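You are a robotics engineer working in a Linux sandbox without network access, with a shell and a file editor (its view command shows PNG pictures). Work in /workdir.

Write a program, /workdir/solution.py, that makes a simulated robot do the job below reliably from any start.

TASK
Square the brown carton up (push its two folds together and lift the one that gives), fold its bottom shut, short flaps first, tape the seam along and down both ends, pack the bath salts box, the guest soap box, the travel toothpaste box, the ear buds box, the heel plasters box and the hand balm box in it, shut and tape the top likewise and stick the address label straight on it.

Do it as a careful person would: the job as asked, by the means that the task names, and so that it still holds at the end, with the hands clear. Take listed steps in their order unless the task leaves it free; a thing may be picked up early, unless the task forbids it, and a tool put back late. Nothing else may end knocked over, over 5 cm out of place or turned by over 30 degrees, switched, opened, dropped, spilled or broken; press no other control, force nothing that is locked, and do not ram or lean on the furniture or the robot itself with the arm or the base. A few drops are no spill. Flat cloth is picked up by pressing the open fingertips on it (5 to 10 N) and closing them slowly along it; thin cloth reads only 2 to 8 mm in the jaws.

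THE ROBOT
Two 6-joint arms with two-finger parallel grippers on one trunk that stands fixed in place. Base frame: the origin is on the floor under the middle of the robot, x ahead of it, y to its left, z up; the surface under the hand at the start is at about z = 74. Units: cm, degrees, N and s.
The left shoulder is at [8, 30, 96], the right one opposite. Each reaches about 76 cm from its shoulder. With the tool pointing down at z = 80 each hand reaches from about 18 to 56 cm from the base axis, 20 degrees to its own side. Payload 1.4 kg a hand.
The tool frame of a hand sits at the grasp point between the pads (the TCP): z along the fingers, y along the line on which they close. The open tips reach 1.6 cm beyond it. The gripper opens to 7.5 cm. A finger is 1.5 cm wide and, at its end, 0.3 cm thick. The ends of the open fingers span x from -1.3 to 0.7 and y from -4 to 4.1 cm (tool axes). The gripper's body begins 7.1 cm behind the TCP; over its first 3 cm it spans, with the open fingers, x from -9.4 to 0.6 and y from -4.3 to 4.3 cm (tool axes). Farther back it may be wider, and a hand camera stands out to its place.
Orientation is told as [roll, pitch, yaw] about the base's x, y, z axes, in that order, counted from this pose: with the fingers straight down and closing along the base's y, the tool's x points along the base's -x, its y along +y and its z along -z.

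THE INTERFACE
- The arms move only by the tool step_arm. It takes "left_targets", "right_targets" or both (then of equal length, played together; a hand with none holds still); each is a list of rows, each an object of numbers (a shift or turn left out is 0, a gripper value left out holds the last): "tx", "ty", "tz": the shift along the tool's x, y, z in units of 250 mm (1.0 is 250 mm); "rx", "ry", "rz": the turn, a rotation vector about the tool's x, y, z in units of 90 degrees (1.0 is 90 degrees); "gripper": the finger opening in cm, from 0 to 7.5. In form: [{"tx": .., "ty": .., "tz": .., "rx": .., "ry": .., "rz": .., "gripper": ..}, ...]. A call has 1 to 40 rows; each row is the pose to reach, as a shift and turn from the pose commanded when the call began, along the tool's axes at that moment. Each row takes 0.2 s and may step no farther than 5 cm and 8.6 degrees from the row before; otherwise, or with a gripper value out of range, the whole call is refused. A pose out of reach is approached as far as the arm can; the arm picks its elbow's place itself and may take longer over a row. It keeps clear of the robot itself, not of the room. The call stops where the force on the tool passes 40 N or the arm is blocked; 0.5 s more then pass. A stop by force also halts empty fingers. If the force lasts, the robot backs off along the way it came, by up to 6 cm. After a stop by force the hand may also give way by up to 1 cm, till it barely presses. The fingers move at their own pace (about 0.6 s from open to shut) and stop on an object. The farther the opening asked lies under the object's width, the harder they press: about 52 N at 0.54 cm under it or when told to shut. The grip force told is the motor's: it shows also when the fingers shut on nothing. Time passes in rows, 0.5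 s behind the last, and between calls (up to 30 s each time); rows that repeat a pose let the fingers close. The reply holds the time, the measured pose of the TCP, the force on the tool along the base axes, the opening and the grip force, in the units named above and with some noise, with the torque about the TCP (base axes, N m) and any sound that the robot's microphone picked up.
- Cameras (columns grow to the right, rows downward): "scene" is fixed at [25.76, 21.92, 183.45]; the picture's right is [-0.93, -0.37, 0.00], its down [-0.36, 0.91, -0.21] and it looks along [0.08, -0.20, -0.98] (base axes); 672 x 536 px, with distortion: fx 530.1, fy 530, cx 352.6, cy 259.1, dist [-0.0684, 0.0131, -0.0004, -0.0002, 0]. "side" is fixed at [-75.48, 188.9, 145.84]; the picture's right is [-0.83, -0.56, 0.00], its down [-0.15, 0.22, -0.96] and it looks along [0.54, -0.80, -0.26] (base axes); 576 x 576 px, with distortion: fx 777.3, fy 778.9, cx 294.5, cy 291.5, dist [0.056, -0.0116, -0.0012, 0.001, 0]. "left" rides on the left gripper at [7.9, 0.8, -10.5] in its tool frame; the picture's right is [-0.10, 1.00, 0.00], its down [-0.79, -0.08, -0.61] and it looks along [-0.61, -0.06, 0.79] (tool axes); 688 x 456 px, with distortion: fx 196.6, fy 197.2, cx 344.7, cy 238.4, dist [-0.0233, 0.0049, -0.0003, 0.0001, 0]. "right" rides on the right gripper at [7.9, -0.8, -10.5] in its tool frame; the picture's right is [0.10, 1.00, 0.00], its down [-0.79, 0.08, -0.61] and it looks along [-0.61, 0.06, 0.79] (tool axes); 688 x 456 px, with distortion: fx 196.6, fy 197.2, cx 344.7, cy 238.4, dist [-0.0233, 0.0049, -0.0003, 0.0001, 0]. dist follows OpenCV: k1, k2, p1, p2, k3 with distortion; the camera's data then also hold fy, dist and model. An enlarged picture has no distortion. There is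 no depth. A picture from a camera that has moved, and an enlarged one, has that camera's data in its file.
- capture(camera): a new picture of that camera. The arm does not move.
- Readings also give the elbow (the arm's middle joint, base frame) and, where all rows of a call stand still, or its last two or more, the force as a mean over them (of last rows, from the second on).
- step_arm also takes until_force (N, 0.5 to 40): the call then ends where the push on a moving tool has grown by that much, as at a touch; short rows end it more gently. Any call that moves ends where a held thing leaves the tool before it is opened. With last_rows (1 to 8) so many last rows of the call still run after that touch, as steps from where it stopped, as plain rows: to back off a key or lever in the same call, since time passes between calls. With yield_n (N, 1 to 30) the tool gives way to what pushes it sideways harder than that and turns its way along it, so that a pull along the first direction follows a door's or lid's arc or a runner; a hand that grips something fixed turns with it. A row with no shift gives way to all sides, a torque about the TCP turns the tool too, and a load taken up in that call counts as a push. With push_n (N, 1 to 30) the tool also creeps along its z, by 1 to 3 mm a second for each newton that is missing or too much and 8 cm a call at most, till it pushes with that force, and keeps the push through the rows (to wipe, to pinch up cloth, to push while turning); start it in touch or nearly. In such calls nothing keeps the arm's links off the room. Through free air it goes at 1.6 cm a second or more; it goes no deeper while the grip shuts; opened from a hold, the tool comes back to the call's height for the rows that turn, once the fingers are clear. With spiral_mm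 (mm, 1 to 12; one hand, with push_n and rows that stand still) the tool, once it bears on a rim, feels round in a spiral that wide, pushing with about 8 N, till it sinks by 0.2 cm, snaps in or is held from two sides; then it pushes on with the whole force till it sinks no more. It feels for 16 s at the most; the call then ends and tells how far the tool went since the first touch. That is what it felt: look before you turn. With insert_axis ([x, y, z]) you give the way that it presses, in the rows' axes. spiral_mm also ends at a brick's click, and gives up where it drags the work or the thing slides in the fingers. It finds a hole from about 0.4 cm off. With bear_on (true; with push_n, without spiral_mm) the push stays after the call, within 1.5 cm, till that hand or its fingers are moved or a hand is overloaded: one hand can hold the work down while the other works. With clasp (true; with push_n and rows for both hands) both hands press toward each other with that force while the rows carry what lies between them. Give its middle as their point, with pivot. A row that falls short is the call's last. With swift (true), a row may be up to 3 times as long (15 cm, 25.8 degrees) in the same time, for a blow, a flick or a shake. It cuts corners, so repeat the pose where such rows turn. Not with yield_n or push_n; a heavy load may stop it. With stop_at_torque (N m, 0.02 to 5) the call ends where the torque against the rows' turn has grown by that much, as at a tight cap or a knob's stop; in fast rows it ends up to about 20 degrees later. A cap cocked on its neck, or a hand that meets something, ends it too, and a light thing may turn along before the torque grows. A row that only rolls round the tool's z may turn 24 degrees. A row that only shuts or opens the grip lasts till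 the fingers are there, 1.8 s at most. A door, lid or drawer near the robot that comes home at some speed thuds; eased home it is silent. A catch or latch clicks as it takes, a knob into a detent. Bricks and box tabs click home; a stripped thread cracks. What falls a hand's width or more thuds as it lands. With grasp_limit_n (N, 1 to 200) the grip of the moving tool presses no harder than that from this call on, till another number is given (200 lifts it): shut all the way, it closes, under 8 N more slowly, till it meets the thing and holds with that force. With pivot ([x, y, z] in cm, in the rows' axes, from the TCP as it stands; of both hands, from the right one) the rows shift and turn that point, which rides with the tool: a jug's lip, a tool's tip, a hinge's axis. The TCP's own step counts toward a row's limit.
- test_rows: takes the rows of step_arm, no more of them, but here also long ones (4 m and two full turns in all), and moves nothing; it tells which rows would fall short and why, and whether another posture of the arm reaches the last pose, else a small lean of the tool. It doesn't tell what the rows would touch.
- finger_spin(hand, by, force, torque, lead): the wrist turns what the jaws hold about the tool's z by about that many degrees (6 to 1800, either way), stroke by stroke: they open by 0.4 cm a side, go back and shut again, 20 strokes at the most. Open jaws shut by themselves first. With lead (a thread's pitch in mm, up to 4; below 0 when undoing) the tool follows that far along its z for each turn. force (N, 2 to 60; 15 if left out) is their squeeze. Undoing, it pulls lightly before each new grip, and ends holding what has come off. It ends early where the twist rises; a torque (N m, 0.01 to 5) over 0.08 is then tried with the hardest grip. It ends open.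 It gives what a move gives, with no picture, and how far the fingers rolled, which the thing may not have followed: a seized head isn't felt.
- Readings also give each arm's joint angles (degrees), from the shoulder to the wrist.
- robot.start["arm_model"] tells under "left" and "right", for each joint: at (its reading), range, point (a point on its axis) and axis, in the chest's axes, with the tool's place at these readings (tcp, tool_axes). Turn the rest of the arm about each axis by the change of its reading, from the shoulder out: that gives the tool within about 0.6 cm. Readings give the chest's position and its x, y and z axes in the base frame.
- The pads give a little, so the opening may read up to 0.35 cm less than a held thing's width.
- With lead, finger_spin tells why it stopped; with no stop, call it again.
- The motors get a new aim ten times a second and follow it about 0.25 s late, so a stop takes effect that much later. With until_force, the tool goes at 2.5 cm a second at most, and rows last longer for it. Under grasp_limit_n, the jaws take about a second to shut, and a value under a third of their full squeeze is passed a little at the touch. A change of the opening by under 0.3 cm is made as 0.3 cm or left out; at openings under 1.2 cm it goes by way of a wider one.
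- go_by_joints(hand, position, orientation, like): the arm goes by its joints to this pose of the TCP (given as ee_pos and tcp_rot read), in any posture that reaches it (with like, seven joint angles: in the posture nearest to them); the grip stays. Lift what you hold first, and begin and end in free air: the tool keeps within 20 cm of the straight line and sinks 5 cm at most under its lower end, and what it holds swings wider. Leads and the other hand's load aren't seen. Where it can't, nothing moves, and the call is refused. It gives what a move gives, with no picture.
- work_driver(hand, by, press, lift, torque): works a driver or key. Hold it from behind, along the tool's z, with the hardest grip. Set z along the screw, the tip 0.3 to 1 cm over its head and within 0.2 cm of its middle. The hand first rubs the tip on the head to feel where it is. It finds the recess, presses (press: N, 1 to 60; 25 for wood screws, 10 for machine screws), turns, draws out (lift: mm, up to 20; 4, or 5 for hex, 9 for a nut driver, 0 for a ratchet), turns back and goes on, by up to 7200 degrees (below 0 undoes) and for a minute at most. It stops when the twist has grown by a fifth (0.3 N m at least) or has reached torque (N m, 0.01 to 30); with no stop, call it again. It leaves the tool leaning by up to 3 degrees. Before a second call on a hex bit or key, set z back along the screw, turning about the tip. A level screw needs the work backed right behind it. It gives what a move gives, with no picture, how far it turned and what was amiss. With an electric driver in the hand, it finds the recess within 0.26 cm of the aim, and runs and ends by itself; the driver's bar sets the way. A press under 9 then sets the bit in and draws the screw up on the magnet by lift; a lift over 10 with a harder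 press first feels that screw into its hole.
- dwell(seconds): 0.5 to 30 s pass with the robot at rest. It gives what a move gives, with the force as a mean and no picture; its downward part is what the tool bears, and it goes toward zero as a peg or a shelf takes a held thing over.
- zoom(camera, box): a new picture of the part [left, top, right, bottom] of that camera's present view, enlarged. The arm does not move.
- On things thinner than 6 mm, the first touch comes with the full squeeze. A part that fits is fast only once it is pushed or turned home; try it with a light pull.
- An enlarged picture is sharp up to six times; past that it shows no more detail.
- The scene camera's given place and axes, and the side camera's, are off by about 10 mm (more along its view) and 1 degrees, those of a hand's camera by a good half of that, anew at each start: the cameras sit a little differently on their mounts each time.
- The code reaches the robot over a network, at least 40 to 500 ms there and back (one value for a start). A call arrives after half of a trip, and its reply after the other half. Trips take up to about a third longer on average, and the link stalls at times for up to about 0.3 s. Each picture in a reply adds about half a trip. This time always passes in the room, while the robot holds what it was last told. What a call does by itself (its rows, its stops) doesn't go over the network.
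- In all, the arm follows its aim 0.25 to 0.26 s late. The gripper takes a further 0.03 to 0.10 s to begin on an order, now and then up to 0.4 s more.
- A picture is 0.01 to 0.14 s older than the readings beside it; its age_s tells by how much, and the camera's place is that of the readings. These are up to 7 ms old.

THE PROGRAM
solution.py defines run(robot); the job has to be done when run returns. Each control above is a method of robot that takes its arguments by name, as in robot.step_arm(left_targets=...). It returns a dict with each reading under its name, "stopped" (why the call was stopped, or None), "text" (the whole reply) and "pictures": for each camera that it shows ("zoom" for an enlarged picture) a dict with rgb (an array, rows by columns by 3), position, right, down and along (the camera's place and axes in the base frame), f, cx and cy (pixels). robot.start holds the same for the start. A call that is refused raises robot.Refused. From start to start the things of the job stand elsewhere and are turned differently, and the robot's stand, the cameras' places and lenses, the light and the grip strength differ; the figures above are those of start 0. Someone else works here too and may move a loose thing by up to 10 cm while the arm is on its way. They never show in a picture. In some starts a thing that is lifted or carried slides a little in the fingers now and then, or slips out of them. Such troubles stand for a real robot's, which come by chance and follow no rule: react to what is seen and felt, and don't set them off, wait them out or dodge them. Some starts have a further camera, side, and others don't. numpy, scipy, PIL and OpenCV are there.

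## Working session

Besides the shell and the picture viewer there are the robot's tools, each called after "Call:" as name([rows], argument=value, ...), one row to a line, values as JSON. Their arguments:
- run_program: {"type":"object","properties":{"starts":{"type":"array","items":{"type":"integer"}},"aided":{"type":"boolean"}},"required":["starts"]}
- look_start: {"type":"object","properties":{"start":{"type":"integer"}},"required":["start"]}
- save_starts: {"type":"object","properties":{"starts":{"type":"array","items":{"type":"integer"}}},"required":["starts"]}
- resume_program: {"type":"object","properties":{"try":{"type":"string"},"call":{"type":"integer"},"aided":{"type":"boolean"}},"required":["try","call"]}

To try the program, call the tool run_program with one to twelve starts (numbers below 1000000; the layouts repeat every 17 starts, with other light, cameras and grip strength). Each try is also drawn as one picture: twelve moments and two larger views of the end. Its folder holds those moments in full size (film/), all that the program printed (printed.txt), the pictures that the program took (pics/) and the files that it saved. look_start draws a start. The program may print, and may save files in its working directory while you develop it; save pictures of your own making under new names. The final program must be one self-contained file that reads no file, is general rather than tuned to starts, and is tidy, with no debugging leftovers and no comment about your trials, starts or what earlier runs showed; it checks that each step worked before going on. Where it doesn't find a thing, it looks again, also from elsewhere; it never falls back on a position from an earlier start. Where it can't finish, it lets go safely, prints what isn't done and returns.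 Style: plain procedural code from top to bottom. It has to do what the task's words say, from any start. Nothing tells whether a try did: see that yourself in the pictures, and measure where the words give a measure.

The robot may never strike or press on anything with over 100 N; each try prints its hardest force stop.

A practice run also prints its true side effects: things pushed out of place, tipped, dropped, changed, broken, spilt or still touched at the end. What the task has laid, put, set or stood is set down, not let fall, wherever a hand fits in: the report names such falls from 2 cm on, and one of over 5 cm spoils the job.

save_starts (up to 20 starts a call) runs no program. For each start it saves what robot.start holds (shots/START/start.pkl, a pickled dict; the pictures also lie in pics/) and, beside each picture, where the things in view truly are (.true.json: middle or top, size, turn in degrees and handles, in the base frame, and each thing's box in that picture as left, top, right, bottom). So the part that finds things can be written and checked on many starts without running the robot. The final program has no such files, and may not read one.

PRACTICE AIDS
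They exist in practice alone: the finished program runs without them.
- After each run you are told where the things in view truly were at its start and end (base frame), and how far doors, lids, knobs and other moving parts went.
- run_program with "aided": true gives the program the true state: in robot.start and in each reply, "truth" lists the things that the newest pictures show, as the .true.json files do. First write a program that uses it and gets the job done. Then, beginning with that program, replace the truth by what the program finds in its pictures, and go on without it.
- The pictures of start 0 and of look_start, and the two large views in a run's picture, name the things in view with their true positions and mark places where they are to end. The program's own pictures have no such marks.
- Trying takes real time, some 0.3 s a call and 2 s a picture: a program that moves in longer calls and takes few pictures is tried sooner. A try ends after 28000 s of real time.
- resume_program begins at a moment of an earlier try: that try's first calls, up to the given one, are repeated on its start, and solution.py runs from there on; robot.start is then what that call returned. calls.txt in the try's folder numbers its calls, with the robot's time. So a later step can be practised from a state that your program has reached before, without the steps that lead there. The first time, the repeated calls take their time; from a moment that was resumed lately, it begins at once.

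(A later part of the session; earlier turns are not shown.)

```bash
cd /workdir && cat src/job.py && cat src/dev.py
```

```text
# ---------------------------------------------------------------- the job

def keep_watch():
    """Look anew at whatever no longer seems to lie where it was."""
    view = shoot("scene")[0]
    for name in ("gun", *SLOTS):
        if name in S.pose and name not in S.packed:
            quality, in_sight = likeness([without_others(view, name)], name)[:, 0]
            if in_sight > 0.3 and quality < 0.38:
                relocate(name)


def clear_table():
    for _ in range(2):
        keep_watch()
        for name in sorted(SLOTS, key=lambda name: -abs(S.pose[name][0][1] + 7)):
            clear_away(name)


def facing_up():
    """1 if the carton's top is up, -1 if its bottom is, 0 if it lies on a wall."""
    return round(S.pose["carton"][1][2, 2])


def stand_upside_down():
    if facing_up() == 0:
        raise_carton("bottom", UPSIDE_DOWN_SPOTS)
        stand_by("left")
        track()
    require(facing_up() == -1, "the carton does not stand on its top")


def set_square():
    carry_by_short_flaps("bottom", spot_pose(UPSIDE_DOWN_SPOTS[0], "bottom"))
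    stand_by(*HANDS)
    track()
    require(abs(S.shear - 90) < 9, "the carton is not square")


def fold_long_flaps(end):
    if not shut_enough(end):
        slide_carton(end, seam_spot(end))
        break_long_flaps(end)
    look_at_flaps(LONG_FACES, end)
    require(shut_enough(end), "the long flaps stand too far open")


def turn_over():
    if facing_up() == -1:
        lay_on_side(LYING_SPOTS)
        stand_by("right")
        track()
    if facing_up() == 0:
        raise_carton("top", UPRIGHT_SPOTS)
        stand_by("left")
        track()
    require(facing_up() == 1, "the carton does not stand upright")
    slide_carton("top", spot_pose(PACKING_SPOT, "top"))


def shut_short_top_flaps():
    for name in SLOTS:
        forget(name)
    fold_short_flaps("top")


def put_label_on():
    if "feeder" not in S.blocks:
        take_label()
    if "left" in S.held:
        stick_label()
    check_label()


STEPS = [("find the things", survey), ("lay the tape gun ready", turn_gun), ("make room", clear_table), ("square the carton up", square_up),
         ("stand the carton on its top", stand_upside_down), ("set the carton square", set_square),
         ("fold the short bottom flaps", fold_short_flaps, "bottom"), ("fold the long bottom flaps", fold_long_flaps, "bottom"),
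         ("tape the bottom", tape_seam, "bottom"), ("turn the carton over", turn_over),
         *((f"pack the {name}", pack_box, name) for name in SLOTS),
         ("fold the short top flaps", shut_short_top_flaps), ("fold the long top flaps", fold_long_flaps, "top"),
         ("tape the top", tape_seam, "top"), ("stick the label on", put_label_on), ("put the tape gun back", return_gun)]


def release(hand):
    """After a mishap: note what has slipped out of a hand, let go of a pinched flap and draw the hand back."""
    if S.held.get(hand, "label") != "label" and gap(hand) < 1.2:
        empty_hand(hand)
        fingers(**{hand: 3.0}, grasp_limit_n=200)
    elif hand not in S.held and S.now[hand + "_grip_force"] > 5 and gap(hand) > 0.1:
        fingers(**{hand: min(gap(hand) + 2.5, 7.5)}, grasp_limit_n=200)
    if clearance(moved(riding(hand), where(hand)), room()) < 2.5:
        draw_back(hand)


def put_back(hand):
    """Set what a hand holds down where it was taken from, and stand by."""
    name = S.held.get(hand)
    if name == "gun":
        lay_gun(S.former[name])
    elif name in SLOTS:
        set_box_down(hand, S.taken_at, S.former[name])
    stand_by(hand)


def take_stock():
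    if "seen" in vars(S):
        track()
        for name in ("gun", *SLOTS):
            if name not in S.pose and name not in S.packed:
                search(name)
        keep_watch()


def worked(step, *details):
    try:
        step(*details)
        return True
    except Exception as trouble:
        dbg(trouble_text(trouble))
        print(f"Trouble: {trouble}")
        return False


def recover():
    for step, *details in [(rest, 1.0)] + [(step, hand) for step in (release, put_back) for hand in HANDS] + [(take_stock,)]:
        worked(step, *details)


def attempt(step, *details):
    """Do a step; after a mishap, get the hands free, look at things anew and try again."""
    for _ in range(4):
        if worked(step, *details):
            return True
        recover()
    return False


# ---------------------------------------------------------------- DEV harness
import pickle, os, traceback, time
from PIL import Image
np.set_printoptions(precision=2, suppress=True, linewidth=200, legacy="1.25")
cs = cos_sin


class Counter:
    def __init__(self, robot, n=0):
        self._r = robot; self.n = n; self.start = robot.start; self.Refused = robot.Refused
        self.truth = {}; self.union = {}
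        self._t(robot.start)

    def _t(self, r):
        if r.get("truth"):
            self.truth = {k: t for k, t in self.truth.items() if "now" not in t}
        for t in r.get("truth") or []:
            self.truth[t["name"]] = self.union[t["name"]] = t

    def __getattr__(self, name):
        f = getattr(self._r, name)
        def call(**k):
            try:
                r = f(**k)
            finally:
                self.n += 1
            self._t(r)
            for key in r:
                if "sound" in key or "heard" in key: print(f"  [call {self.n} {key}: {r[key]}]")
            if r.get("stopped"):
                print(f"  [call {self.n} {name}: {r['stopped'][:70]} F {r.get('left_ft_force')} {r.get('right_ft_force')}]")
            for l in r.get("text", "").split("\n"):
                if name != "test_rows" and any(w in l for w in ("short", "clear of", "reach")): print(f"  [call {self.n} text: {l[:250]}]")
            return r
        return call


def checkpoint(name):
    d = {k: v for k, v in S.__dict__.items() if k != "robot"}
    d["now"] = {k: v for k, v in S.now.items() if k not in ("pictures", "truth")}
    d.pop("debug", None)
    if "wide" in d: d["wide"] = {k: dict(p, rgb=np.zeros(p["rgb"].shape[:2] + (0,), np.uint8)) for k, p in S.wide.items()}
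    pickle.dump((S.robot.n, d), open(f"ck_{name}.pkl", "wb"))
    print(f"== checkpoint {name} at call {S.robot.n} t={S.now['clock']}")


def dev_begin(robot, resume=None):
    if resume:
        n, d = pickle.loads(resume)
        S.__dict__.update(d)
        S.robot = Counter(robot, n)
        for k in ('carried', 'pose', 'blocks', 'flaps', 'held', 'grip'): S.__dict__.setdefault(k, {})
        S.__dict__.setdefault('unsure', set()); S.__dict__.setdefault('packed', set())
        S.__dict__.setdefault('lead', {h: np.zeros(6) for h in HANDS})
        S.load = {h: l for h, l in S.__dict__.get('load', {}).items() if l[0]}
    else:
        begin(Counter(robot)); S.flaps = {}


def show(tag="", hands=HANDS):
    for h in hands:
        p, R = where(h); a = aimed(h)
        print(f"{S.robot.n} {tag} {h[0]} tip={(p + R @ TIP).round(1)} lag={(a[0] - p).round(1)} F={force(h).round(0)} gap={gap(h)}".replace("  ", " "))


def project_dev(pic, P):
    A = np.array([pic["right"], pic["down"], pic["along"]])
    c = (np.atleast_2d(P) - pic["position"]) @ A.T
    x = c[:, :2] / c[:, 2:]
    if "dist" in pic:
        r2 = (x ** 2).sum(1, keepdims=True)
        x = x * (1 + pic["dist"][0] * r2 + pic["dist"][1] * r2 ** 2)
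    return x * pic["f"] + [pic["cx"], pic["cy"]]


def snap(name, centre=None, size=40, cams=("scene", "side")):
    """Save enlarged pictures round a point."""
    ims = []
    for cam in cams:
        if cam in ("left", "right"):
            ims.append(S.robot.capture(camera=cam)["pictures"][cam]["rgb"]); continue
        if cam not in S.cams:
            continue
        c = S.cams[cam]
        u = project_dev(c, centre)[0]
        w = size / np.linalg.norm(np.array(centre) - c["position"]) * c["f"] / 2
        H, W = c["shape"]
        u = np.clip(u, [w, w * 0.8], [W - w, H - w * 0.8])
        box = [int(max(0, u[0] - w)), int(max(0, u[1] - w * 0.8)), int(min(W, u[0] + w)), int(min(H, u[1] + w * 0.8))]
        ims.append(S.robot.zoom(camera=cam, box=box)["pictures"]["zoom"]["rgb"])
    ims = [cv2.resize(i, (int(i.shape[1] * 480 / i.shape[0]), 480), interpolation=cv2.INTER_AREA) for i in ims]
    Image.fromarray(np.hstack(ims)).save(f"s_{name}.png")


def dev_cams(robot):
    S.cams = {k: dict({a: b for a, b in p.items() if a != "rgb"}, shape=p["rgb"].shape[:2]) for k, p in robot.start["pictures"].items() if k in ("scene", "side")}


def close_up(name, hand, point, size):
    """Enlarged hand camera picture round a point."""
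    c = S.robot.capture(camera=hand)["pictures"][hand]
    u = project_dev(c, point)[0]
    w = size / np.linalg.norm(np.array(point) - c["position"]) * c["f"] / 2
    H, W = c["rgb"].shape[:2]
    box = [int(max(0, u[0] - w)), int(max(0, u[1] - w * 0.75)), int(min(W, u[0] + w)), int(min(H, u[1] + w * 0.75))]
    try:
        z = S.robot.zoom(camera=hand, box=box)["pictures"]["zoom"]
    except Exception as e:
        print("zoom failed", box, e); z = c
    Image.fromarray(z["rgb"]).save(f"s_{name}.png")
    return z


def theta(T):
    for k, t in T.items():
        if k.endswith("left wall") or k.endswith("right wall"): return t["now"]
        if k.endswith("back wall"): return round(180 - t["now"], 1)


def desc(hand, P):
    z = P[1][:, 2]
    return f"(hd {heading_of(z):.0f} lean {np.degrees(np.arccos(-z[2])):.0f} q {joints_at(hand, P)[3:].round(0)})"


def peek(name, hand, eye, target, size):
    """dev: hand camera close-up from a place"""
    cam = vec(7.9, 0.8 * SIDE[hand], -10.5)
    R = ORIENTATIONS[ORIENTATIONS @ unit(vec(0.05, 0, 1)) @ unit(target - eye) > 0.96]
    poses = eye - R @ cam, R
    m = margin(hand, poses, riding(hand), room(), body_balls(other(hand), where(other(hand)), riding(other(hand))))
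    k = m.argmax(); print('peek', name, m[k].round(1))
    if m[k] > 0.3:
        go(hand, pick(poses, k)); close_up(name, hand, target, size)


NAMES = {'brown carton': 'carton', 'red tape gun': 'gun', 'address label': 'label', 'packing leaflet': 'leaflet'}


def errors(T=None, only=None):
    out = []
    for k, t in (T or S.robot.truth).items():
        n = NAMES.get(k, k)
        if n not in THINGS or only and n not in only: continue
        if n not in S.pose: out.append(n[:5] + ' MISSING'); continue
        p, R = S.pose[n]
        if n == 'carton': p = point_of((p, R), wall_frame('front', S.shear)[0])
        e = p - t['centre']; out.append(f"{n[:5]} {e[0]:.1f},{e[1]:.1f},{wrap(heading_of(R[:,0])-t['yaw'],180 if 'box' in n else 360):.0f}")
    return '|'.join(sorted(out))


_make_view = make_view
REC = []


def make_view(camera, picture):
    """dev: keep every picture for offline work"""
    if REC is not None and hasattr(S.robot, 'n'):
        REC.append(dict(camera=camera, n=S.robot.n, pic=dict(picture, rgb=cv2.imencode('.png', picture['rgb'])[1]), now={k: v for k, v in S.now.items() if k not in ('pictures', 'truth', 'text')}))
    return _make_view(camera, picture)


def force(hand):
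    return np.array(S.now[hand + "_ft_force"], float)


def dbg(*a):
    if not getattr(S, 'quiet', 0) and a != (None,):
        print(getattr(getattr(S, 'robot', None), 'n', ''), *[round(float(x), 1) if isinstance(x, (float, np.floating)) or isinstance(x, np.ndarray) and x.ndim == 0 else x.round(1) if isinstance(x, np.ndarray) else x for x in a])


CHEAT = set()


def flap_text(T):
    return " ".join("".join(w[0] for w in k.split()[2:4]) + f"={t['now']:.0f}" for k, t in sorted(T.items()) if 'now' in t and 'flap' in k and abs(t['now']) > 0.7)


def fl(tag=''):
    T = S.robot.truth; c = T.get('brown carton', {})
    return f"{tag} th={theta(T)} {flap_text(T)} {c.get('centre')} {c.get('yaw')} {c.get('tilt')}"


def carton_truth(T):
    A = []; B = []; th = theta(T) or S.shear; flaps = {}
    if 'brown carton' in T: A.append(wall_frame('front', th)[0]); B.append(T['brown carton']['centre'])
    for w in SHORT_FACES + LONG_FACES:
        if f'brown carton {w} wall' in T: A.append(wall_frame(w, th)[0]); B.append(T[f'brown carton {w} wall']['centre'])
        for e in ENDS:
            t = T.get(f'brown carton {w} {e} flap')
            if t: A.append(flap_frame(w, e, 0, th)[0]); B.append(t['pivot']); flaps[w, e] = t['now']
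    if 'brown carton inside' in T: A.append(wall_frame('front', th)[0] + vec(0, -7.675, -4.5)); B.append(T['brown carton inside']['top'])
    A = np.array(A); B = np.array(B)
    if len(A) < 3 or np.linalg.svd(A - A.mean(0))[1][1] < 2:
        return None
    R = Rotation.align_vectors(B - B.mean(0), A - A.mean(0))[0].as_matrix()
    return (B.mean(0) - R @ A.mean(0), R), th, flaps


def carton_error(true, pose=None, shear=None, flaps=None):
    if not true: return 'no truth'
    (O, R), th, fa = true
    pose = pose or S.pose['carton']; shear = shear or S.shear; flaps = S.flaps if flaps is None else flaps
    e = pose[0] - O
    return (f"({e[0]:.1f},{e[1]:.1f},{e[2]:.1f}) hd {wrap(heading_of(pose[1][:, 0]) - heading_of(R[:, 0])):.1f} sh {shear - th:.0f} " +
            " ".join(k[0][0] + k[1][0] + f"{flaps.get(k, 0) - a:+.0f}" for k, a in sorted(fa.items()) if abs(flaps.get(k, 0) - a) > 3))


def state_copy():
    import copy
    d = {k: v for k, v in S.__dict__.items() if k not in ("robot", "now", "wide")}
    return copy.deepcopy(d)


def dump(name, **more):
    pickle.dump(dict(rec=REC[:], truth=dict(S.robot.union), **more), open(f'rec_{S.robot.n:04d}_{name}.pkl', 'wb')); REC.clear()


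_track, _relocate, _look_in_hand = track, relocate, look_in_hand


def track(*flaps, **k):
    if not hasattr(S.robot, 'union'): return _track(*flaps, **k)
    S.robot.union = {}; REC.clear(); prior = state_copy(); result = None
    try:
        result = _track(*flaps, **k)
    except Trouble:
        if 'carton' not in CHEAT: raise
    finally:
        true = carton_truth(S.robot.union)
        dump('track', prior=prior, flaps=flaps)
    if true:
        (O, R), th, fa = true
        print(f"{S.robot.n} TRACK true {O.round(1)} hd {heading_of(R[:, 0]):.0f} up {R[2].round(2)} th {th:.0f} {flap_text(S.robot.union)} | prior {carton_error(true, prior['pose'].get('carton'), prior['shear'], prior['flaps'])} | seen {carton_error(true)} {result and np.round(result, 2)}")
        if 'carton' in CHEAT:
            S.flaps.update(fa); note_carton((O, R), th)
    else:
        print(S.robot.n, 'TRACK no truth', result, fl())
    return result


def relocate(name):
    if name == 'carton' or not hasattr(S.robot, 'union'): return _relocate(name)
    S.robot.union = {}; REC.clear(); prior = state_copy()
    result = _relocate(name)
    print(S.robot.n, 'SEEN', errors(S.robot.union, [name]), 'moved', norm(S.pose[name][0] - prior['pose'].get(name, S.pose[name])[0]).round(1))
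    dump('relocate', prior=prior, thing=name)
    return result


def look_in_hand(hand):
    S.robot.union = {}; REC.clear(); prior = state_copy(); name = S.held[hand]
    _look_in_hand(hand)
    t = {NAMES.get(k, k): t for k, t in S.robot.union.items()}.get(name)
    at = lambda grip: compose(where(hand), invert(grip))
    if t: print(S.robot.n, 'INHAND', name, 'prior', (at(prior['grip'][hand])[0] - t['centre']).round(1), 'seen', (at(S.grip[hand])[0] - t['centre']).round(1), 'turned', angle_between(prior['grip'][hand][1], S.grip[hand][1]).round(1))
    dump('hand', prior=prior, hand=hand)


def gt(tag=''):
    """roller place in seam coordinates, by the readings"""
    t = seam_direction(); o = roller_spot(0, 0); B = np.array([t, np.cross(Z, t), Z])
    G = compose(where('right'), invert(S.grip['right']))
    beta = np.degrees(np.arctan2(-G[1][:, 0] @ t, -G[1][2, 0]))
    c = S.robot.truth.get('brown carton', {})
    return f"{tag} roller {(B @ (point_of(G, ROLLER) - o)).round(1)} b={beta:.0f} C {c.get('centre')} {c.get('yaw')}"


def contents(only=None):
    D = invert(deck()); out = []
    for n in [only] if only else BOX_SIZES:
        t = (S.robot.truth if only else S.robot.union).get(n)
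        if t and norm(point_of(D, np.array(t['centre']))) < 14: out.append(f"{n[:5]} {(point_of(D, np.array(t['centre'])) - point_of(D, slot_pose(n)[0])).round(1)} {wrap(t['yaw'] - heading_of(slot_pose(n)[1][:, 0]), 180):.0f} {t.get('tilt')}")
    return 'in: ' + ' | '.join(out)


def trouble_text(e):
    return 'TROUBLE ' + repr(e) + ' @ ' + ' > '.join(f'{f.name}:{f.lineno}' for f in traceback.extract_tb(e.__traceback__)[1:]) + ' ' + fl()


def keep(name, views):
    for v in views: Image.fromarray(np.clip(v.rgb - 8, 0, 255).astype(np.uint8)).save(f's_{S.robot.n:04d}_{name}.png')


def record(tag, name):
    S.robot.union = {}; REC.clear(); views_of(name); dump(tag, prior=state_copy(), thing=name)


def run_steps(until=None):
    """dev: the steps one after the other, with a checkpoint after each"""
    if 'step' not in S.__dict__:
        begin_seeing(); S.step = 0
    while S.step < (until or len(STEPS)):
        what, step, *args = STEPS[S.step]
        t = time.process_time()
        if not attempt(step, *args):
            say('GAVE UP', what); return
        if S.step == 0: print(errors()); REC.clear()
        S.step += 1
        print(f'DONE {what} cpu {time.process_time() - t:.0f}', end=' '); checkpoint(f'{S.step:02d}')
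    snap('9999', S.pose['carton'][0], 34, ('scene',))
    say('ALL DONE')


say = print


def print(*a, **k):
    with open('log.txt', 'a') as f: say(*a, **k, file=f) if 'file' not in k else say(*a, **k)
    if a and str(a[0]).startswith('Trouble'): say(S.robot.n, STEPS[S.step][0], *a)


def inspect_ends(tag=''):
    c, t = S.pose['carton'][0], seam_direction()
    snap(tag + '0', c, 34, ('scene',))
    for hand, sign in (('right', -1), ('left', 1)):
        wall = c + sign * LONG * t
        pose = viewpoint(hand, wall + vec(*grid((0,), (0,), (-4, 4))), sign * t)
        go(hand, pose); close_up(tag + hand, hand, wall, 18); stand_by(hand)
```

```bash
cd /workdir && cat src/motion.py src/plan.py src/turn.py
```

```text
# ---------------------------------------------------------------- moving the arms

class State:
    """What the program knows: the robot, its last readings and what has been measured."""


S = State()


class Trouble(Exception):
    """A step did not work."""


def require(condition, complaint):
    if not condition:
        raise Trouble(complaint)


def begin(robot):
    S.robot = robot
    S.now = robot.start
    S.flaw = {hand: np.zeros(18) for hand in HANDS}
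    S.sent = {hand: read_pose(hand) for hand in HANDS}
    S.lead = {hand: np.zeros(6) for hand in HANDS}
    S.unsure, S.packed = set(), set()
    S.goal, S.load, S.held, S.grip, S.carried, S.pose, S.blocks, S.flaps = ({} for _ in range(8))
    S.shear = 2.0


def other(hand):
    return HANDS[hand == "left"]


def read_pose(hand):
    return np.array(S.now[hand + "_ee_pos"], float), rpy(*S.now[hand + "_tcp_rot"])


def sag(q):
    """How far the arm's weight bends the joints beyond their readings."""
    upper, fore, last = np.radians(np.moveaxis(np.cumsum(q[..., 1:4], -1), -1, 0))
    swing = np.radians(q[..., 4])
    return vec(0, 0.49 * np.sin(upper) + 0.37 * np.sin(fore - 0.24), 0, 0.64 * np.sin(last), 0.47 * np.cos(last) * np.sin(swing), 0)


def true_base(hand, flaw):
    """A flaw holds six joint offsets, the camera mount's shift and turn, and the arm base's; the base's told place
    makes up for most of what the offsets would shift a hand that points down."""
    return arm_base(hand) + flaw[12:15] + 0.43 * (flaw[2] + flaw[3]) * X, from_rotvec(np.radians(flaw[15:18] - 0.9 * Y))


def pose_at(hand, q, flaw=None):
    """Where the tool truly is at these joint readings."""
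    flaw = S.flaw[hand] if flaw is None else flaw
    (p, R), (base, tilt) = forward(hand, q + sag(q) + flaw[:6]), true_base(hand, flaw)
    return base + (p - arm_base(hand)) @ tilt.T, tilt @ R


def joints_at(hand, pose):
    """The joint readings that put the tool truly at this pose."""
    base, tilt = true_base(hand, S.flaw[hand])
    q = inverse(hand, arm_base(hand) + (pose[0] - base) @ tilt, tilt.T @ pose[1]) - S.flaw[hand][:6]
    return q - sag(q)


def wrench(push, lever):
    return np.r_[push, np.cross(lever, push) / 100]


def placed(point, R, offset, push=np.zeros(3)):
    """The pose that puts a point riding with the tool at a place, where it exerts a force."""
    return point - R @ offset, R, wrench(push, R @ offset)


def joints_to_send(hand, pose):
    """The joint angles to ask for a true pose; its third part, if any, is a force and torque to exert there."""
    q = joints_at(hand, pose)
    effort = pose[2] if len(pose) > 2 else np.zeros(6)
    if hand in S.load:
        weight, centre = S.load[hand]
        effort = effort + wrench(weight * Z, pose[1] @ centre)
    return q + np.degrees(jacobian(hand, q) @ effort / JOINT_STIFFNESS)


def joint_slack(q):
    """Degrees left before the nearest joint's end; below zero where a pose is out of reach."""
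    return np.minimum(q - JOINT_LOW, JOINT_HIGH - q).min(-1)


def slack(hand, pose):
    return joint_slack(joints_at(hand, pose))


def where(hand):
    return pose_at(hand, inverse(hand, *read_pose(hand)))


def aimed(hand):
    return S.goal.get(hand) or pose_at(hand, inverse(hand, *S.sent[hand]))


def gap(hand):
    return S.now[hand + "_finger_gap"]


def between(a, b, t):
    """The pose a fraction t of the way from pose a to pose b."""
    push = sum(share * pose[2] for share, pose in ((1 - t, a), (t, b)) if len(pose) > 2)
    return a[0] + t * (b[0] - a[0]), a[1] @ from_rotvec(t * rotvec(a[1].T @ b[1])), push + np.zeros(6)


def rows_between(pairs, step, swing):
    """How many rows it takes to get from the first to the second pose of all these pairs."""
    count = max(max(norm(b[0] - a[0]) / step, angle_between(a[1], b[1]) / swing) for a, b in pairs)
    return max(1, math.ceil(count - 1e-6))


def as_row(origin, pose):
    shift = origin[1].T @ (pose[0] - origin[0]) / 25.0
    spin = rotvec(origin[1].T @ pose[1]) / (math.pi / 2)
    return dict(zip(("tx", "ty", "tz", "rx", "ry", "rz"), map(float, (*shift, *spin))))


def move(left=None, right=None, step=2.0, swing=6.0, grip=None, hold=0, **options):
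    """Lead the hands through lists of true poses.

    Each joint's aim runs ahead by what its friction would hold it back."""
    paths = {hand: path for hand, path in (("left", left), ("right", right)) if path}
    require(paths and all(slack(hand, pose) > -4 for hand, path in paths.items() for pose in path), "a place is out of reach")
    last = {hand: aimed(hand) for hand in paths}
    joints = {hand: joints_to_send(hand, last[hand]) for hand in paths}
    rows = []
    for k in range(max(len(path) for path in paths.values())):
        goal = {hand: path[min(k, len(path) - 1)] for hand, path in paths.items()}
        count = rows_between([(forward(h, joints[h]), forward(h, joints_to_send(h, goal[h]))) for h in paths], step, swing)
        for i in range(count):
            rows.append({})
            for hand in paths:
                q = joints_to_send(hand, between(last[hand], goal[hand], (i + 1) / count))
                S.lead[hand] = np.clip(S.lead[hand] + 2 * (q - joints[hand]), -JOINT_LAG, JOINT_LAG)
                joints[hand], rows[-1][hand] = q, forward(hand, q + S.lead[hand])
        last = goal
    S.goal.update(last)
    play(rows + rows[-1:] * hold, grip, **options)


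def play(rows, grip=None, **options):
    """Send rows of poses, as the motors read them, in as few calls as they allow."""
    hands, queue = list(rows[0]), []
    for before, row in zip([S.sent] + rows, rows):
        count = rows_between([(before[hand], row[hand]) for hand in hands], 4.8, 8.3)
        queue += [{hand: between(before[hand], row[hand], (i + 1) / count)[:2] for hand in hands} for i in range(count)]
    while queue:
        part = list(itertools.takewhile(lambda row: all(angle_between(S.sent[h][1], row[h][1]) < 150 for h in hands), queue[:40]))
        queue = queue[len(part):]
        call = {hand + "_targets": [as_row(S.sent[hand], row[hand]) for row in part] for hand in hands}
        for hand, opening in (grip or {}).items():
            call[hand + "_targets"][0]["gripper"] = float(opening)
        S.now = S.robot.step_arm(**call, **options)
        misses = [float(cm) + float(degrees) / 4 for cm, degrees in re.findall(r"short by ([\d.]+) cm and ([\d.]+) deg", S.now["text"])]
        if misses:
            S.unsure.update(hands)
        if S.now["stopped"] or max(misses, default=0) > 2.5:
            for hand in hands:
                way = [S.sent[hand]] + [row[hand] for row in part]
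                S.sent[hand] = read_pose(hand) if "the measured one" in S.now["text"] else nearest_on(way, read_pose(hand))
                S.goal.pop(hand, None)
                S.unsure.add(hand)
            raise Trouble("a move was stopped")
        S.sent.update(part[-1])


def reset_aim(hand):
    """After a stop it is not known just where the motors aim; in free air, tell them anew."""
    p, R = S.sent[hand]
    angles = Rotation.from_matrix(R @ TOOL_DOWN).as_euler("xyz", degrees=True)
    try:
        S.now = S.robot.go_by_joints(hand=hand, position=list(map(float, p)), orientation=list(map(float, angles)))
        S.unsure.discard(hand)
    except S.robot.Refused:
        pass


def nearest_on(path, pose):
    """The pose on a path that lies nearest to the given one."""
    options = [between(a, b, t)[:2] for a, b in zip(path, path[1:]) for t in np.linspace(0, 1, 11)]
    return min(options, key=lambda o: norm(o[0] - pose[0]) + 0.1 * angle_between(o[1], pose[1]))


def fingers(rows=4, **openings):
    options = {key: openings.pop(key) for key in list(openings) if key not in HANDS}
    play([{hand: S.sent[hand] for hand in openings}] * rows, openings, **options)


def rest(seconds=0.5):
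    S.now = S.robot.dwell(seconds=seconds)


def settle(tolerance=0.15, **goals):
    """Make up for what the soft joints fall short of these poses, in free air."""
    for _ in range(3):
        paths = {}
        for hand, goal in goals.items():
            p, R = where(hand)
            if norm(goal[0] - p) > tolerance or angle_between(goal[1], R) > 6 * tolerance:
                sent = aimed(hand)
                paths[hand] = [(sent[0] + 0.7 * (goal[0] - p), from_rotvec(0.7 * rotvec(goal[1] @ R.T)) @ sent[1])]
        if not paths:
            return
        move(**paths)


# ---------------------------------------------------------------- planning

PARK = {hand: (vec(15, 58 * SIDE[hand], 100), aim(70 * SIDE[hand], 30)) for hand in HANDS}
WATCH = np.array([40.0, 10, 112, 70, 47, -87])
JOINT_SWEEP = np.array([1.0, 1.0, 0.8, 0.45, 0.35, 0.25])


def orientations():
    """Tool axes spread evenly over all that do not point upward."""
    rings = [(heading, lean) for lean in range(0, 85, 12)
             for heading in np.linspace(0, 360, 1 + int(30 * cos_sin(lean)[1]), endpoint=False)]
    return np.array([aim(heading, lean, heading + np.arange(0, 360, 15.0)) for heading, lean in rings]).reshape(-1, 3, 3)


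ORIENTATIONS = orientations()


def room(*without):
    """The blocks of everything that stands about, but for the things named."""
    return [TABLE_TOP, STAND, MAST] + [one for name, blocks in S.blocks.items() if name not in without for one in blocks]


def riding(hand, opening=None):
    """The balls of a hand and of what it carries, in its own frame."""
    return np.vstack([hand_balls(gap(hand) if opening is None else opening), S.carried.get(hand, np.zeros((0, 4)))])


def arm_now(hand):
    return body_balls(hand, where(hand), riding(hand))


def margin(hand, pose, local, blocks, neighbour=None):
    """How much room poses leave: to the joints' ends (a cm for six degrees), to blocks and to other balls."""
    result = np.array(slack(hand, pose) / 6)
    fine = result > 0
    if fine.any():
        balls = body_balls(hand, [np.broadcast_to(pose[0], fine.shape + (3,))[fine],
                                  np.broadcast_to(pose[1], fine.shape + (3, 3))[fine]], local)
        free = clearance(balls, blocks)
        if neighbour is not None:
            free = np.minimum(free, apart(balls, neighbour) - 1.0)
        result[fine] = np.minimum(result[fine], free)
    return np.where(fine, result, result - 5)


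def smoothest(hand, stages):
    """From options (poses and their margins) for each stage of a move, the series that has room and turns least."""
    cost, last, trail = None, None, []
    for poses, margins in stages:
        own = np.maximum(2.0 - margins, 0) ** 2 + 20 * np.maximum(0.3 - margins, 0)
        kept = np.argsort(own)[:1500]
        q = joints_at(hand, pick(poses, kept))[:, 3:] / 30
        before = None
        if last is None:
            cost = own[kept]
        else:
            way = (q * q).sum(1)[:, None] + (last * last).sum(1) - 2 * q @ last.T
            total = cost + way + way ** 2
            before = total.argmin(1)
            cost = total.min(1) + own[kept]
        trail.append((kept, before))
        last = q
    k, chosen = cost.argmin(), []
    for kept, before in reversed(trail):
        chosen.insert(0, kept[k])
        k = None if before is None else before[k]
    return [pick(poses, k) for (poses, _), k in zip(stages, chosen)], min(m[k] for (_, m), k in zip(stages, chosen))


def route(a, b, clear):
    """Joint angles that lead from a to b through free air."""
    def passable(p, q):
        return clear(np.linspace(p, q, 2 + int(abs((q - p) * JOINT_SWEEP).sum() / 2.5))[1:]).all()

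    def link(tree, q):
        ranked = sorted(tree, key=lambda path: abs(np.diff(path + [q], axis=0) * JOINT_SWEEP).sum())
        return next((path + [q] for path in ranked[:6] if passable(path[-1], q)), None)

    if passable(a, b):
        return [b]
    rng = np.random.default_rng(0)
    trees = [[[a]], [[b]]]
    for spread in (5, 8, 12, 16, 20, 25, 25, 25):
        samples = a + (b - a) * rng.uniform(-0.1, 1.1, (80, 1)) + rng.normal(0, spread, (80, 6)) / np.sqrt(JOINT_SWEEP)
        samples = np.clip(samples, JOINT_LOW + 4, JOINT_HIGH - 4)
        for q in samples[clear(samples)]:
            links = [link(tree, q) for tree in trees]
            if all(links):
                return links[0][1:] + links[1][-2::-1]
            for tree, path in zip(trees, links):
                tree += [path] if path else []
    raise Trouble("the arm finds no free way")


def go(hand, pose, without=(), wanted=2.0):
    """Go to a pose by the joints, keeping clear of the room and of the other arm."""
    require(slack(hand, pose) > -2, "a place is out of reach")
    blocks, local = room(*without), riding(hand)
    neighbour = arm_now(other(hand))
    ends = np.array([joints_at(hand, aimed(hand)), joints_at(hand, pose)])

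    def distance(q):
        poses = pose_at(hand, q)
        balls = body_balls(hand, poses, local)
        return np.where(slack(hand, poses) > -3, np.minimum(clearance(balls, blocks), apart(balls, neighbour) - 1.0), -99)

    def clear(q):
        near_ends = at_ends + 0.15 * abs((q[:, None] - ends) * JOINT_SWEEP).sum(-1)
        return distance(q) >= np.minimum(wanted, near_ends.min(1))

    at_ends = distance(ends) - 0.3
    corners = [ends[0]] + route(*ends, clear)
    path = [pose_at(hand, q) for a, b in zip(corners, corners[1:]) for q in np.linspace(a, b, 2 + int(abs(b - a).max() / 4))[1:]]
    move(**{hand: path[:-1] + [pose]}, step=4.0, swing=7.5)
    if hand in S.unsure:
        reset_aim(hand)


def park(*hands):
    for hand in hands:
        go(hand, PARK[hand])


def posture(hand, q):
    """A hand's pose at joint angles that are told for the left arm."""
    return forward(hand, q * np.where(np.isin(range(6), (0, 4, 5)), SIDE[hand], 1))


def stand_by(*hands):
    """Wait beside the work, with the hand's camera on it."""
    for hand in hands:
        go(hand, posture(hand, WATCH))


def lift(by, *hands, step=2.0):
    move(**{hand: [shifted(aimed(hand)[:2], by)] for hand in hands}, step=step)


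def backed_off(pose, by=4.5):
    return pose[0] - by * pose[1][..., 2], pose[1]


def way_out(hand, pose, local, blocks, way, far_enough):
    """Poses that take a hand out of a tight place, each where it has most room."""
    rng, path = np.random.default_rng(0), [pose[:2]]
    shifts, spins = np.cross(rng.normal(0, 0.45, (300, 3)), way), rng.normal(0, 0.055, (300, 3))
    while not far_enough(path[-1]) and len(path) < 30:
        options = path[-1][0] + 1.2 * way + shifts, from_rotvec(spins) @ path[-1][1]
        margins = margin(hand, options, local, blocks, arm_now(other(hand)))
        path.append(pick(options, np.argmax(np.minimum(margins, 2.5) - 0.1 * norm(shifts) - norm(spins))))
    return path


def draw_back(hand):
    """Take a hand away from whatever it may touch."""
    start, local, blocks = where(hand), riding(hand), room()

    def free(pose):
        return norm(pose[0] - start[0]) > 3 and clearance(moved(local, pose), blocks) > 2.5

    paths = [way_out(hand, start, local, blocks, unit(up * Z - start[1][:, 2]), free)[:14] for up in (0.1, 1.0, 10.0)]
    best = max(paths, key=lambda path: sum(min(margin(hand, pose, local, blocks), 2.0) - 2.2 for pose in path))
    move(**{hand: list(itertools.takewhile(lambda pose: slack(hand, pose) > -3, best))}, step=1.2)


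def first_good(options, judge, enough=1.5):
    """The first option whose margin is enough, or else the one with the best."""
    judged = []
    for option in options:
        judged.append((judge(option), option))
        if judged[-1][0] >= enough:
            break
    dbg('first_good', len(judged), max(one[0] for one in judged))
    return max(judged, key=lambda one: one[0])[1]


# ---------------------------------------------------------------- moving and turning the carton

def carton_blocks(*without):
    return [one for name, blocks in carton_parts(S.flaps, S.shear).items() if name not in without for one in blocks]


def carton_margin(poses):
    """How far the carton keeps from all else at these poses."""
    points = point_of(invert(S.pose["carton"]), edge_points("carton")[::3])
    balls = np.c_[points, np.zeros(len(points))]
    return min(clearance(moved(balls, pose), room(*CARTON_PARTS)[1:]) for pose in poses)


def tumble(start, angle, place, heading):
    """The carton's poses as it is turned about its long axis, just over the table, while it goes to a place and heading."""
    spin = wrap(heading - heading_of(start[1][:, 0]), 180)
    return [shifted(on_table((start[0] + t * (place - start[0]), turn(Z, t * spin) @ start[1] @ turn(X, t * angle)), carton_blocks()),
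                    0.2 * (0 < t < 1) * Z) for t in np.linspace(0, 1, 7)]


def flap_grips(face, end, alongs=(-4, 0, 4)):
    return compose(flap_frame(face, end, S.flaps.get((face, end), 0.0), S.shear), pinches(1.5, alongs))


def best_grip(hand, face, end, poses):
    """The margin and the pose, in the carton's frame, of the pinch of a flap that leaves most room through all these poses."""
    grips = flap_grips(face, end)
    margins = [margin(hand, compose(pose, grips), hand_balls(4.0), room(*CARTON_PARTS)) for pose in poses]
    margins.append(2 * clearance(moved(hand_balls(4.0, -0.5), compose(poses[0], grips)), blocks_at(S.pose["carton"], carton_blocks((face, end)))))
    margins += [slack(hand, backed_off(compose(pose, grips))) / 6 for pose in (poses[0], poses[-1])]
    least = np.minimum.reduce(margins)
    k = np.argmax(np.minimum(least, 2.5) + 0.05 * np.mean(margins, 0))
    return least[k], pick(grips, k)


def reach_in(hand, pose, opening, back=4.5):
    """Bring the open fingers round a flap, after a last look at the carton."""
    fingers(**{hand: opening})
    go(hand, backed_off(pose, back))
    pose = compose(stayed("carton"), pose)
    move(**{hand: [pose]}, step=1.0)
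    return pose


def pinched(*hands):
    require(all(0.1 < gap(hand) < 0.6 for hand in hands), "the fingers missed the flap")


def carry(hand, grip, poses):
    """Lead the pinched carton through its poses."""
    pinched(hand)
    move(**{hand: [compose(pose, grip) for pose in poses]}, step=1.2, swing=4.0, hold=2)
    dbg(fl('carried'))
    note_carton(poses[-1])


def leave_flap(hand):
    fingers(**{hand: 3.0})
    move(**{hand: [backed_off(aimed(hand))]}, step=1.5)


def plan_raise(end, place, heading):
    """The margin, the grip and the poses with which the left hand stands the lying carton up with this end on top.

    Where the hand cannot lie level it meets the upper flap askew, which bends a little."""
    start, face = S.pose["carton"], max(LONG_FACES, key=lambda face: outward(face)[2])
    way = np.sign((start[1] @ turn(X, 90.0))[2, 2]) * ENDS[end]
    poses, plans = tumble(start, 90 * way, place, heading), []
    line = point_of(compose(start, flap_frame(face, end, 0, S.shear)), (FLAP - 1.5) * Y)
    for tilt in (0, 20):
        askew = turn(start[1][:, 0], way * tilt)
        path = [(line + askew @ (start[0] - line), askew @ start[1])] + poses[1 + tilt // 15:]
        least, grip = best_grip("left", face, end, path)
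        plans.append((min(least, carton_margin(poses), 2.0) - tilt / 40, grip, path))
    return max(plans, key=lambda plan: plan[0])


def raise_carton(end, spots):
    spot = first_good(spots, lambda spot: plan_raise(end, *spot)[0], 1.3)
    least, grip, poses = plan_raise(end, *spot)
    dbg('raise', spot, least, desc('left', compose(poses[0], grip)), desc('left', compose(poses[-1], grip)))
    pinch = reach_in("left", compose(poses[0], grip), 4.0)
    move([shifted(pinch, angle_between(poses[0][1], S.pose["carton"][1]) / 14 * Z)], grip={"left": 0}, step=0.5, hold=4)
    carry("left", grip, poses[1:])
    leave_flap("left")


def plan_laying(place, heading):
    """The margin, the grip, the poses and the hand's way off with which the right hand lays the carton on its near
    wall: it pinches the far top flap by its end, past the short flap."""
    start, far = S.pose["carton"], faces_for_hands(LONG_FACES)["left"]
    poses = tumble(start, 90 if far == "back" else -90, place, heading)
    inward = -seam_direction()
    pinch = point_of(compose(start, flap_frame(far, "top", 0, S.shear)), 3.2 * Y) - 10.3 * inward, aim(heading_of(inward), 50, 180)
    grip = compose(invert(start), pinch)
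    hands = [compose(pose, grip) for pose in poses]
    leaving = [shifted(hands[-1], up * Z - 6.5 * toward(heading)) for up in (0.6, 7)]
    least = min(margin("right", pose, hand_balls(3.0), room(*CARTON_PARTS)[k == 0:]) for k, pose in enumerate(hands + leaving))
    return min(least, carton_margin(poses)), grip, poses, leaving


def press_down(spots, beside, force):
    """Hold the carton down with the left fingertips, clear of the right hand at some poses, and of where the motors aim."""
    rival = np.vstack([body_balls("right", shifted(pose, by), hand_balls(3.0)) + (0, 0, 0, 1) for pose in beside for by in (0 * Z, force / 3.5 * Z)])
    press, least = first_good([best_touch("left", spot, Z, rival) for spot in spots], lambda plan: plan[1])
    dbg('press', least, desc('left', press))
    fingers(left=0)
    go("left", shifted(press, 3 * Z))
    move([press, with_tip(press, -force * Z)], step=0.8)
    return press


def ease_off(press):
    move([press, shifted(press, 4 * Z)], step=1.0)
    stand_by("left")


def lay_on_side(spots):
    def judge(spot):
        least, _, poses, _ = plan_laying(*spot)
        return min(least, supposing(poses[-1], lambda: max(plan_raise("top", *spot)[0] for spot in UPRIGHT_SPOTS[::3]))) if least > 0 else least

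    spot = first_good(spots, judge, 1.3)
    least, grip, poses, leaving = plan_laying(*spot)
    pinch, inward = compose(poses[0], grip), -seam_direction()
    far = outward(faces_for_hands(LONG_FACES)["left"])
    dbg('lay', spot, least)
    fingers(right=3.0)
    go("right", shifted(pinch, -4.5 * inward + Z))
    press = press_down([roller_spot(-1, ROLLER_RADIUS - 0.5) + 5 * far], [shifted(pinch, by * inward) for by in (-4, 3)], 22)
    move(right=[shifted(pinch, -2.5 * inward), with_tip(pinch, 6 * inward)], step=0.6, hold=2)
    fingers(5, right=0)
    move(right=[pinch], step=0.8)
    ease_off(press)
    carry("right", grip, poses[1:])
    # The short flap's edge holds the inner finger like a barb.
    press = press_down([poses[-1][0] + (WIDE + 0.5) * Z + along * toward(spot[1]) for along in (0, 3, 6)], [aimed("right"), leaving[0]], 16)
    move(right=[shifted(aimed("right"), 0.6 * Z)], grip={"right": 1.6}, hold=3)
    move(right=leaving[:1], step=0.7, hold=2)
    dbg(fl('out'))
    ease_off(press)
    move(right=leaving[1:])


def slide_carton(end, target):
    """Pinch a long flap and slide the standing carton to a pose."""
    for _ in range(3):
        if norm(target[0] - S.pose["carton"][0]) < 1.5 and angle_between(target[1], S.pose["carton"][1]) < 3.5:
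            return
        poses = [between(S.pose["carton"], target, t)[:2] for t in np.linspace(0, 1, 5)]
        least, grip, hand = max([(*best_grip(hand, face, end, poses), hand) for hand in HANDS for face in LONG_FACES], key=lambda plan: plan[0])
        dbg('slide', hand, least, desc(hand, compose(poses[0], grip)), desc(hand, compose(poses[-1], grip)))
        reach_in(hand, compose(poses[0], grip), 4.0)
        fingers(5, **{hand: 0})
        carry(hand, grip, poses[1:] + [target])
        leave_flap(hand)
        stand_by(hand)
        track()


def spot_pose(spot, end):
    """The standing carton's pose at a place and heading, turned whichever way round is nearer."""
    heading = heading_of(S.pose["carton"][1][:, 0])
    return standing(*spot[0][:2], heading + wrap(spot[1] - heading, 180), end)


def spots(*ranges):
    return [(vec(x, y, TABLE), heading) for x, y, heading in itertools.product(*ranges)]


UPSIDE_DOWN_SPOTS = spots((44,), (-5,), (-65, -55))
LYING_SPOTS = spots((50,), (-7, -11), (-44, -54)) + spots((47, 45), (-15, -19), (-54, -64))
UPRIGHT_SPOTS = spots((47,), (-7,), (-24, -44)) + spots((45,), (-15,), (-24, -44))
PACKING_SPOT = vec(43, -15, TABLE), -65
SEAM_SPOTS = spots((50, 48, 46), (-7, -10, -13), (-26, -30, -35))
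```

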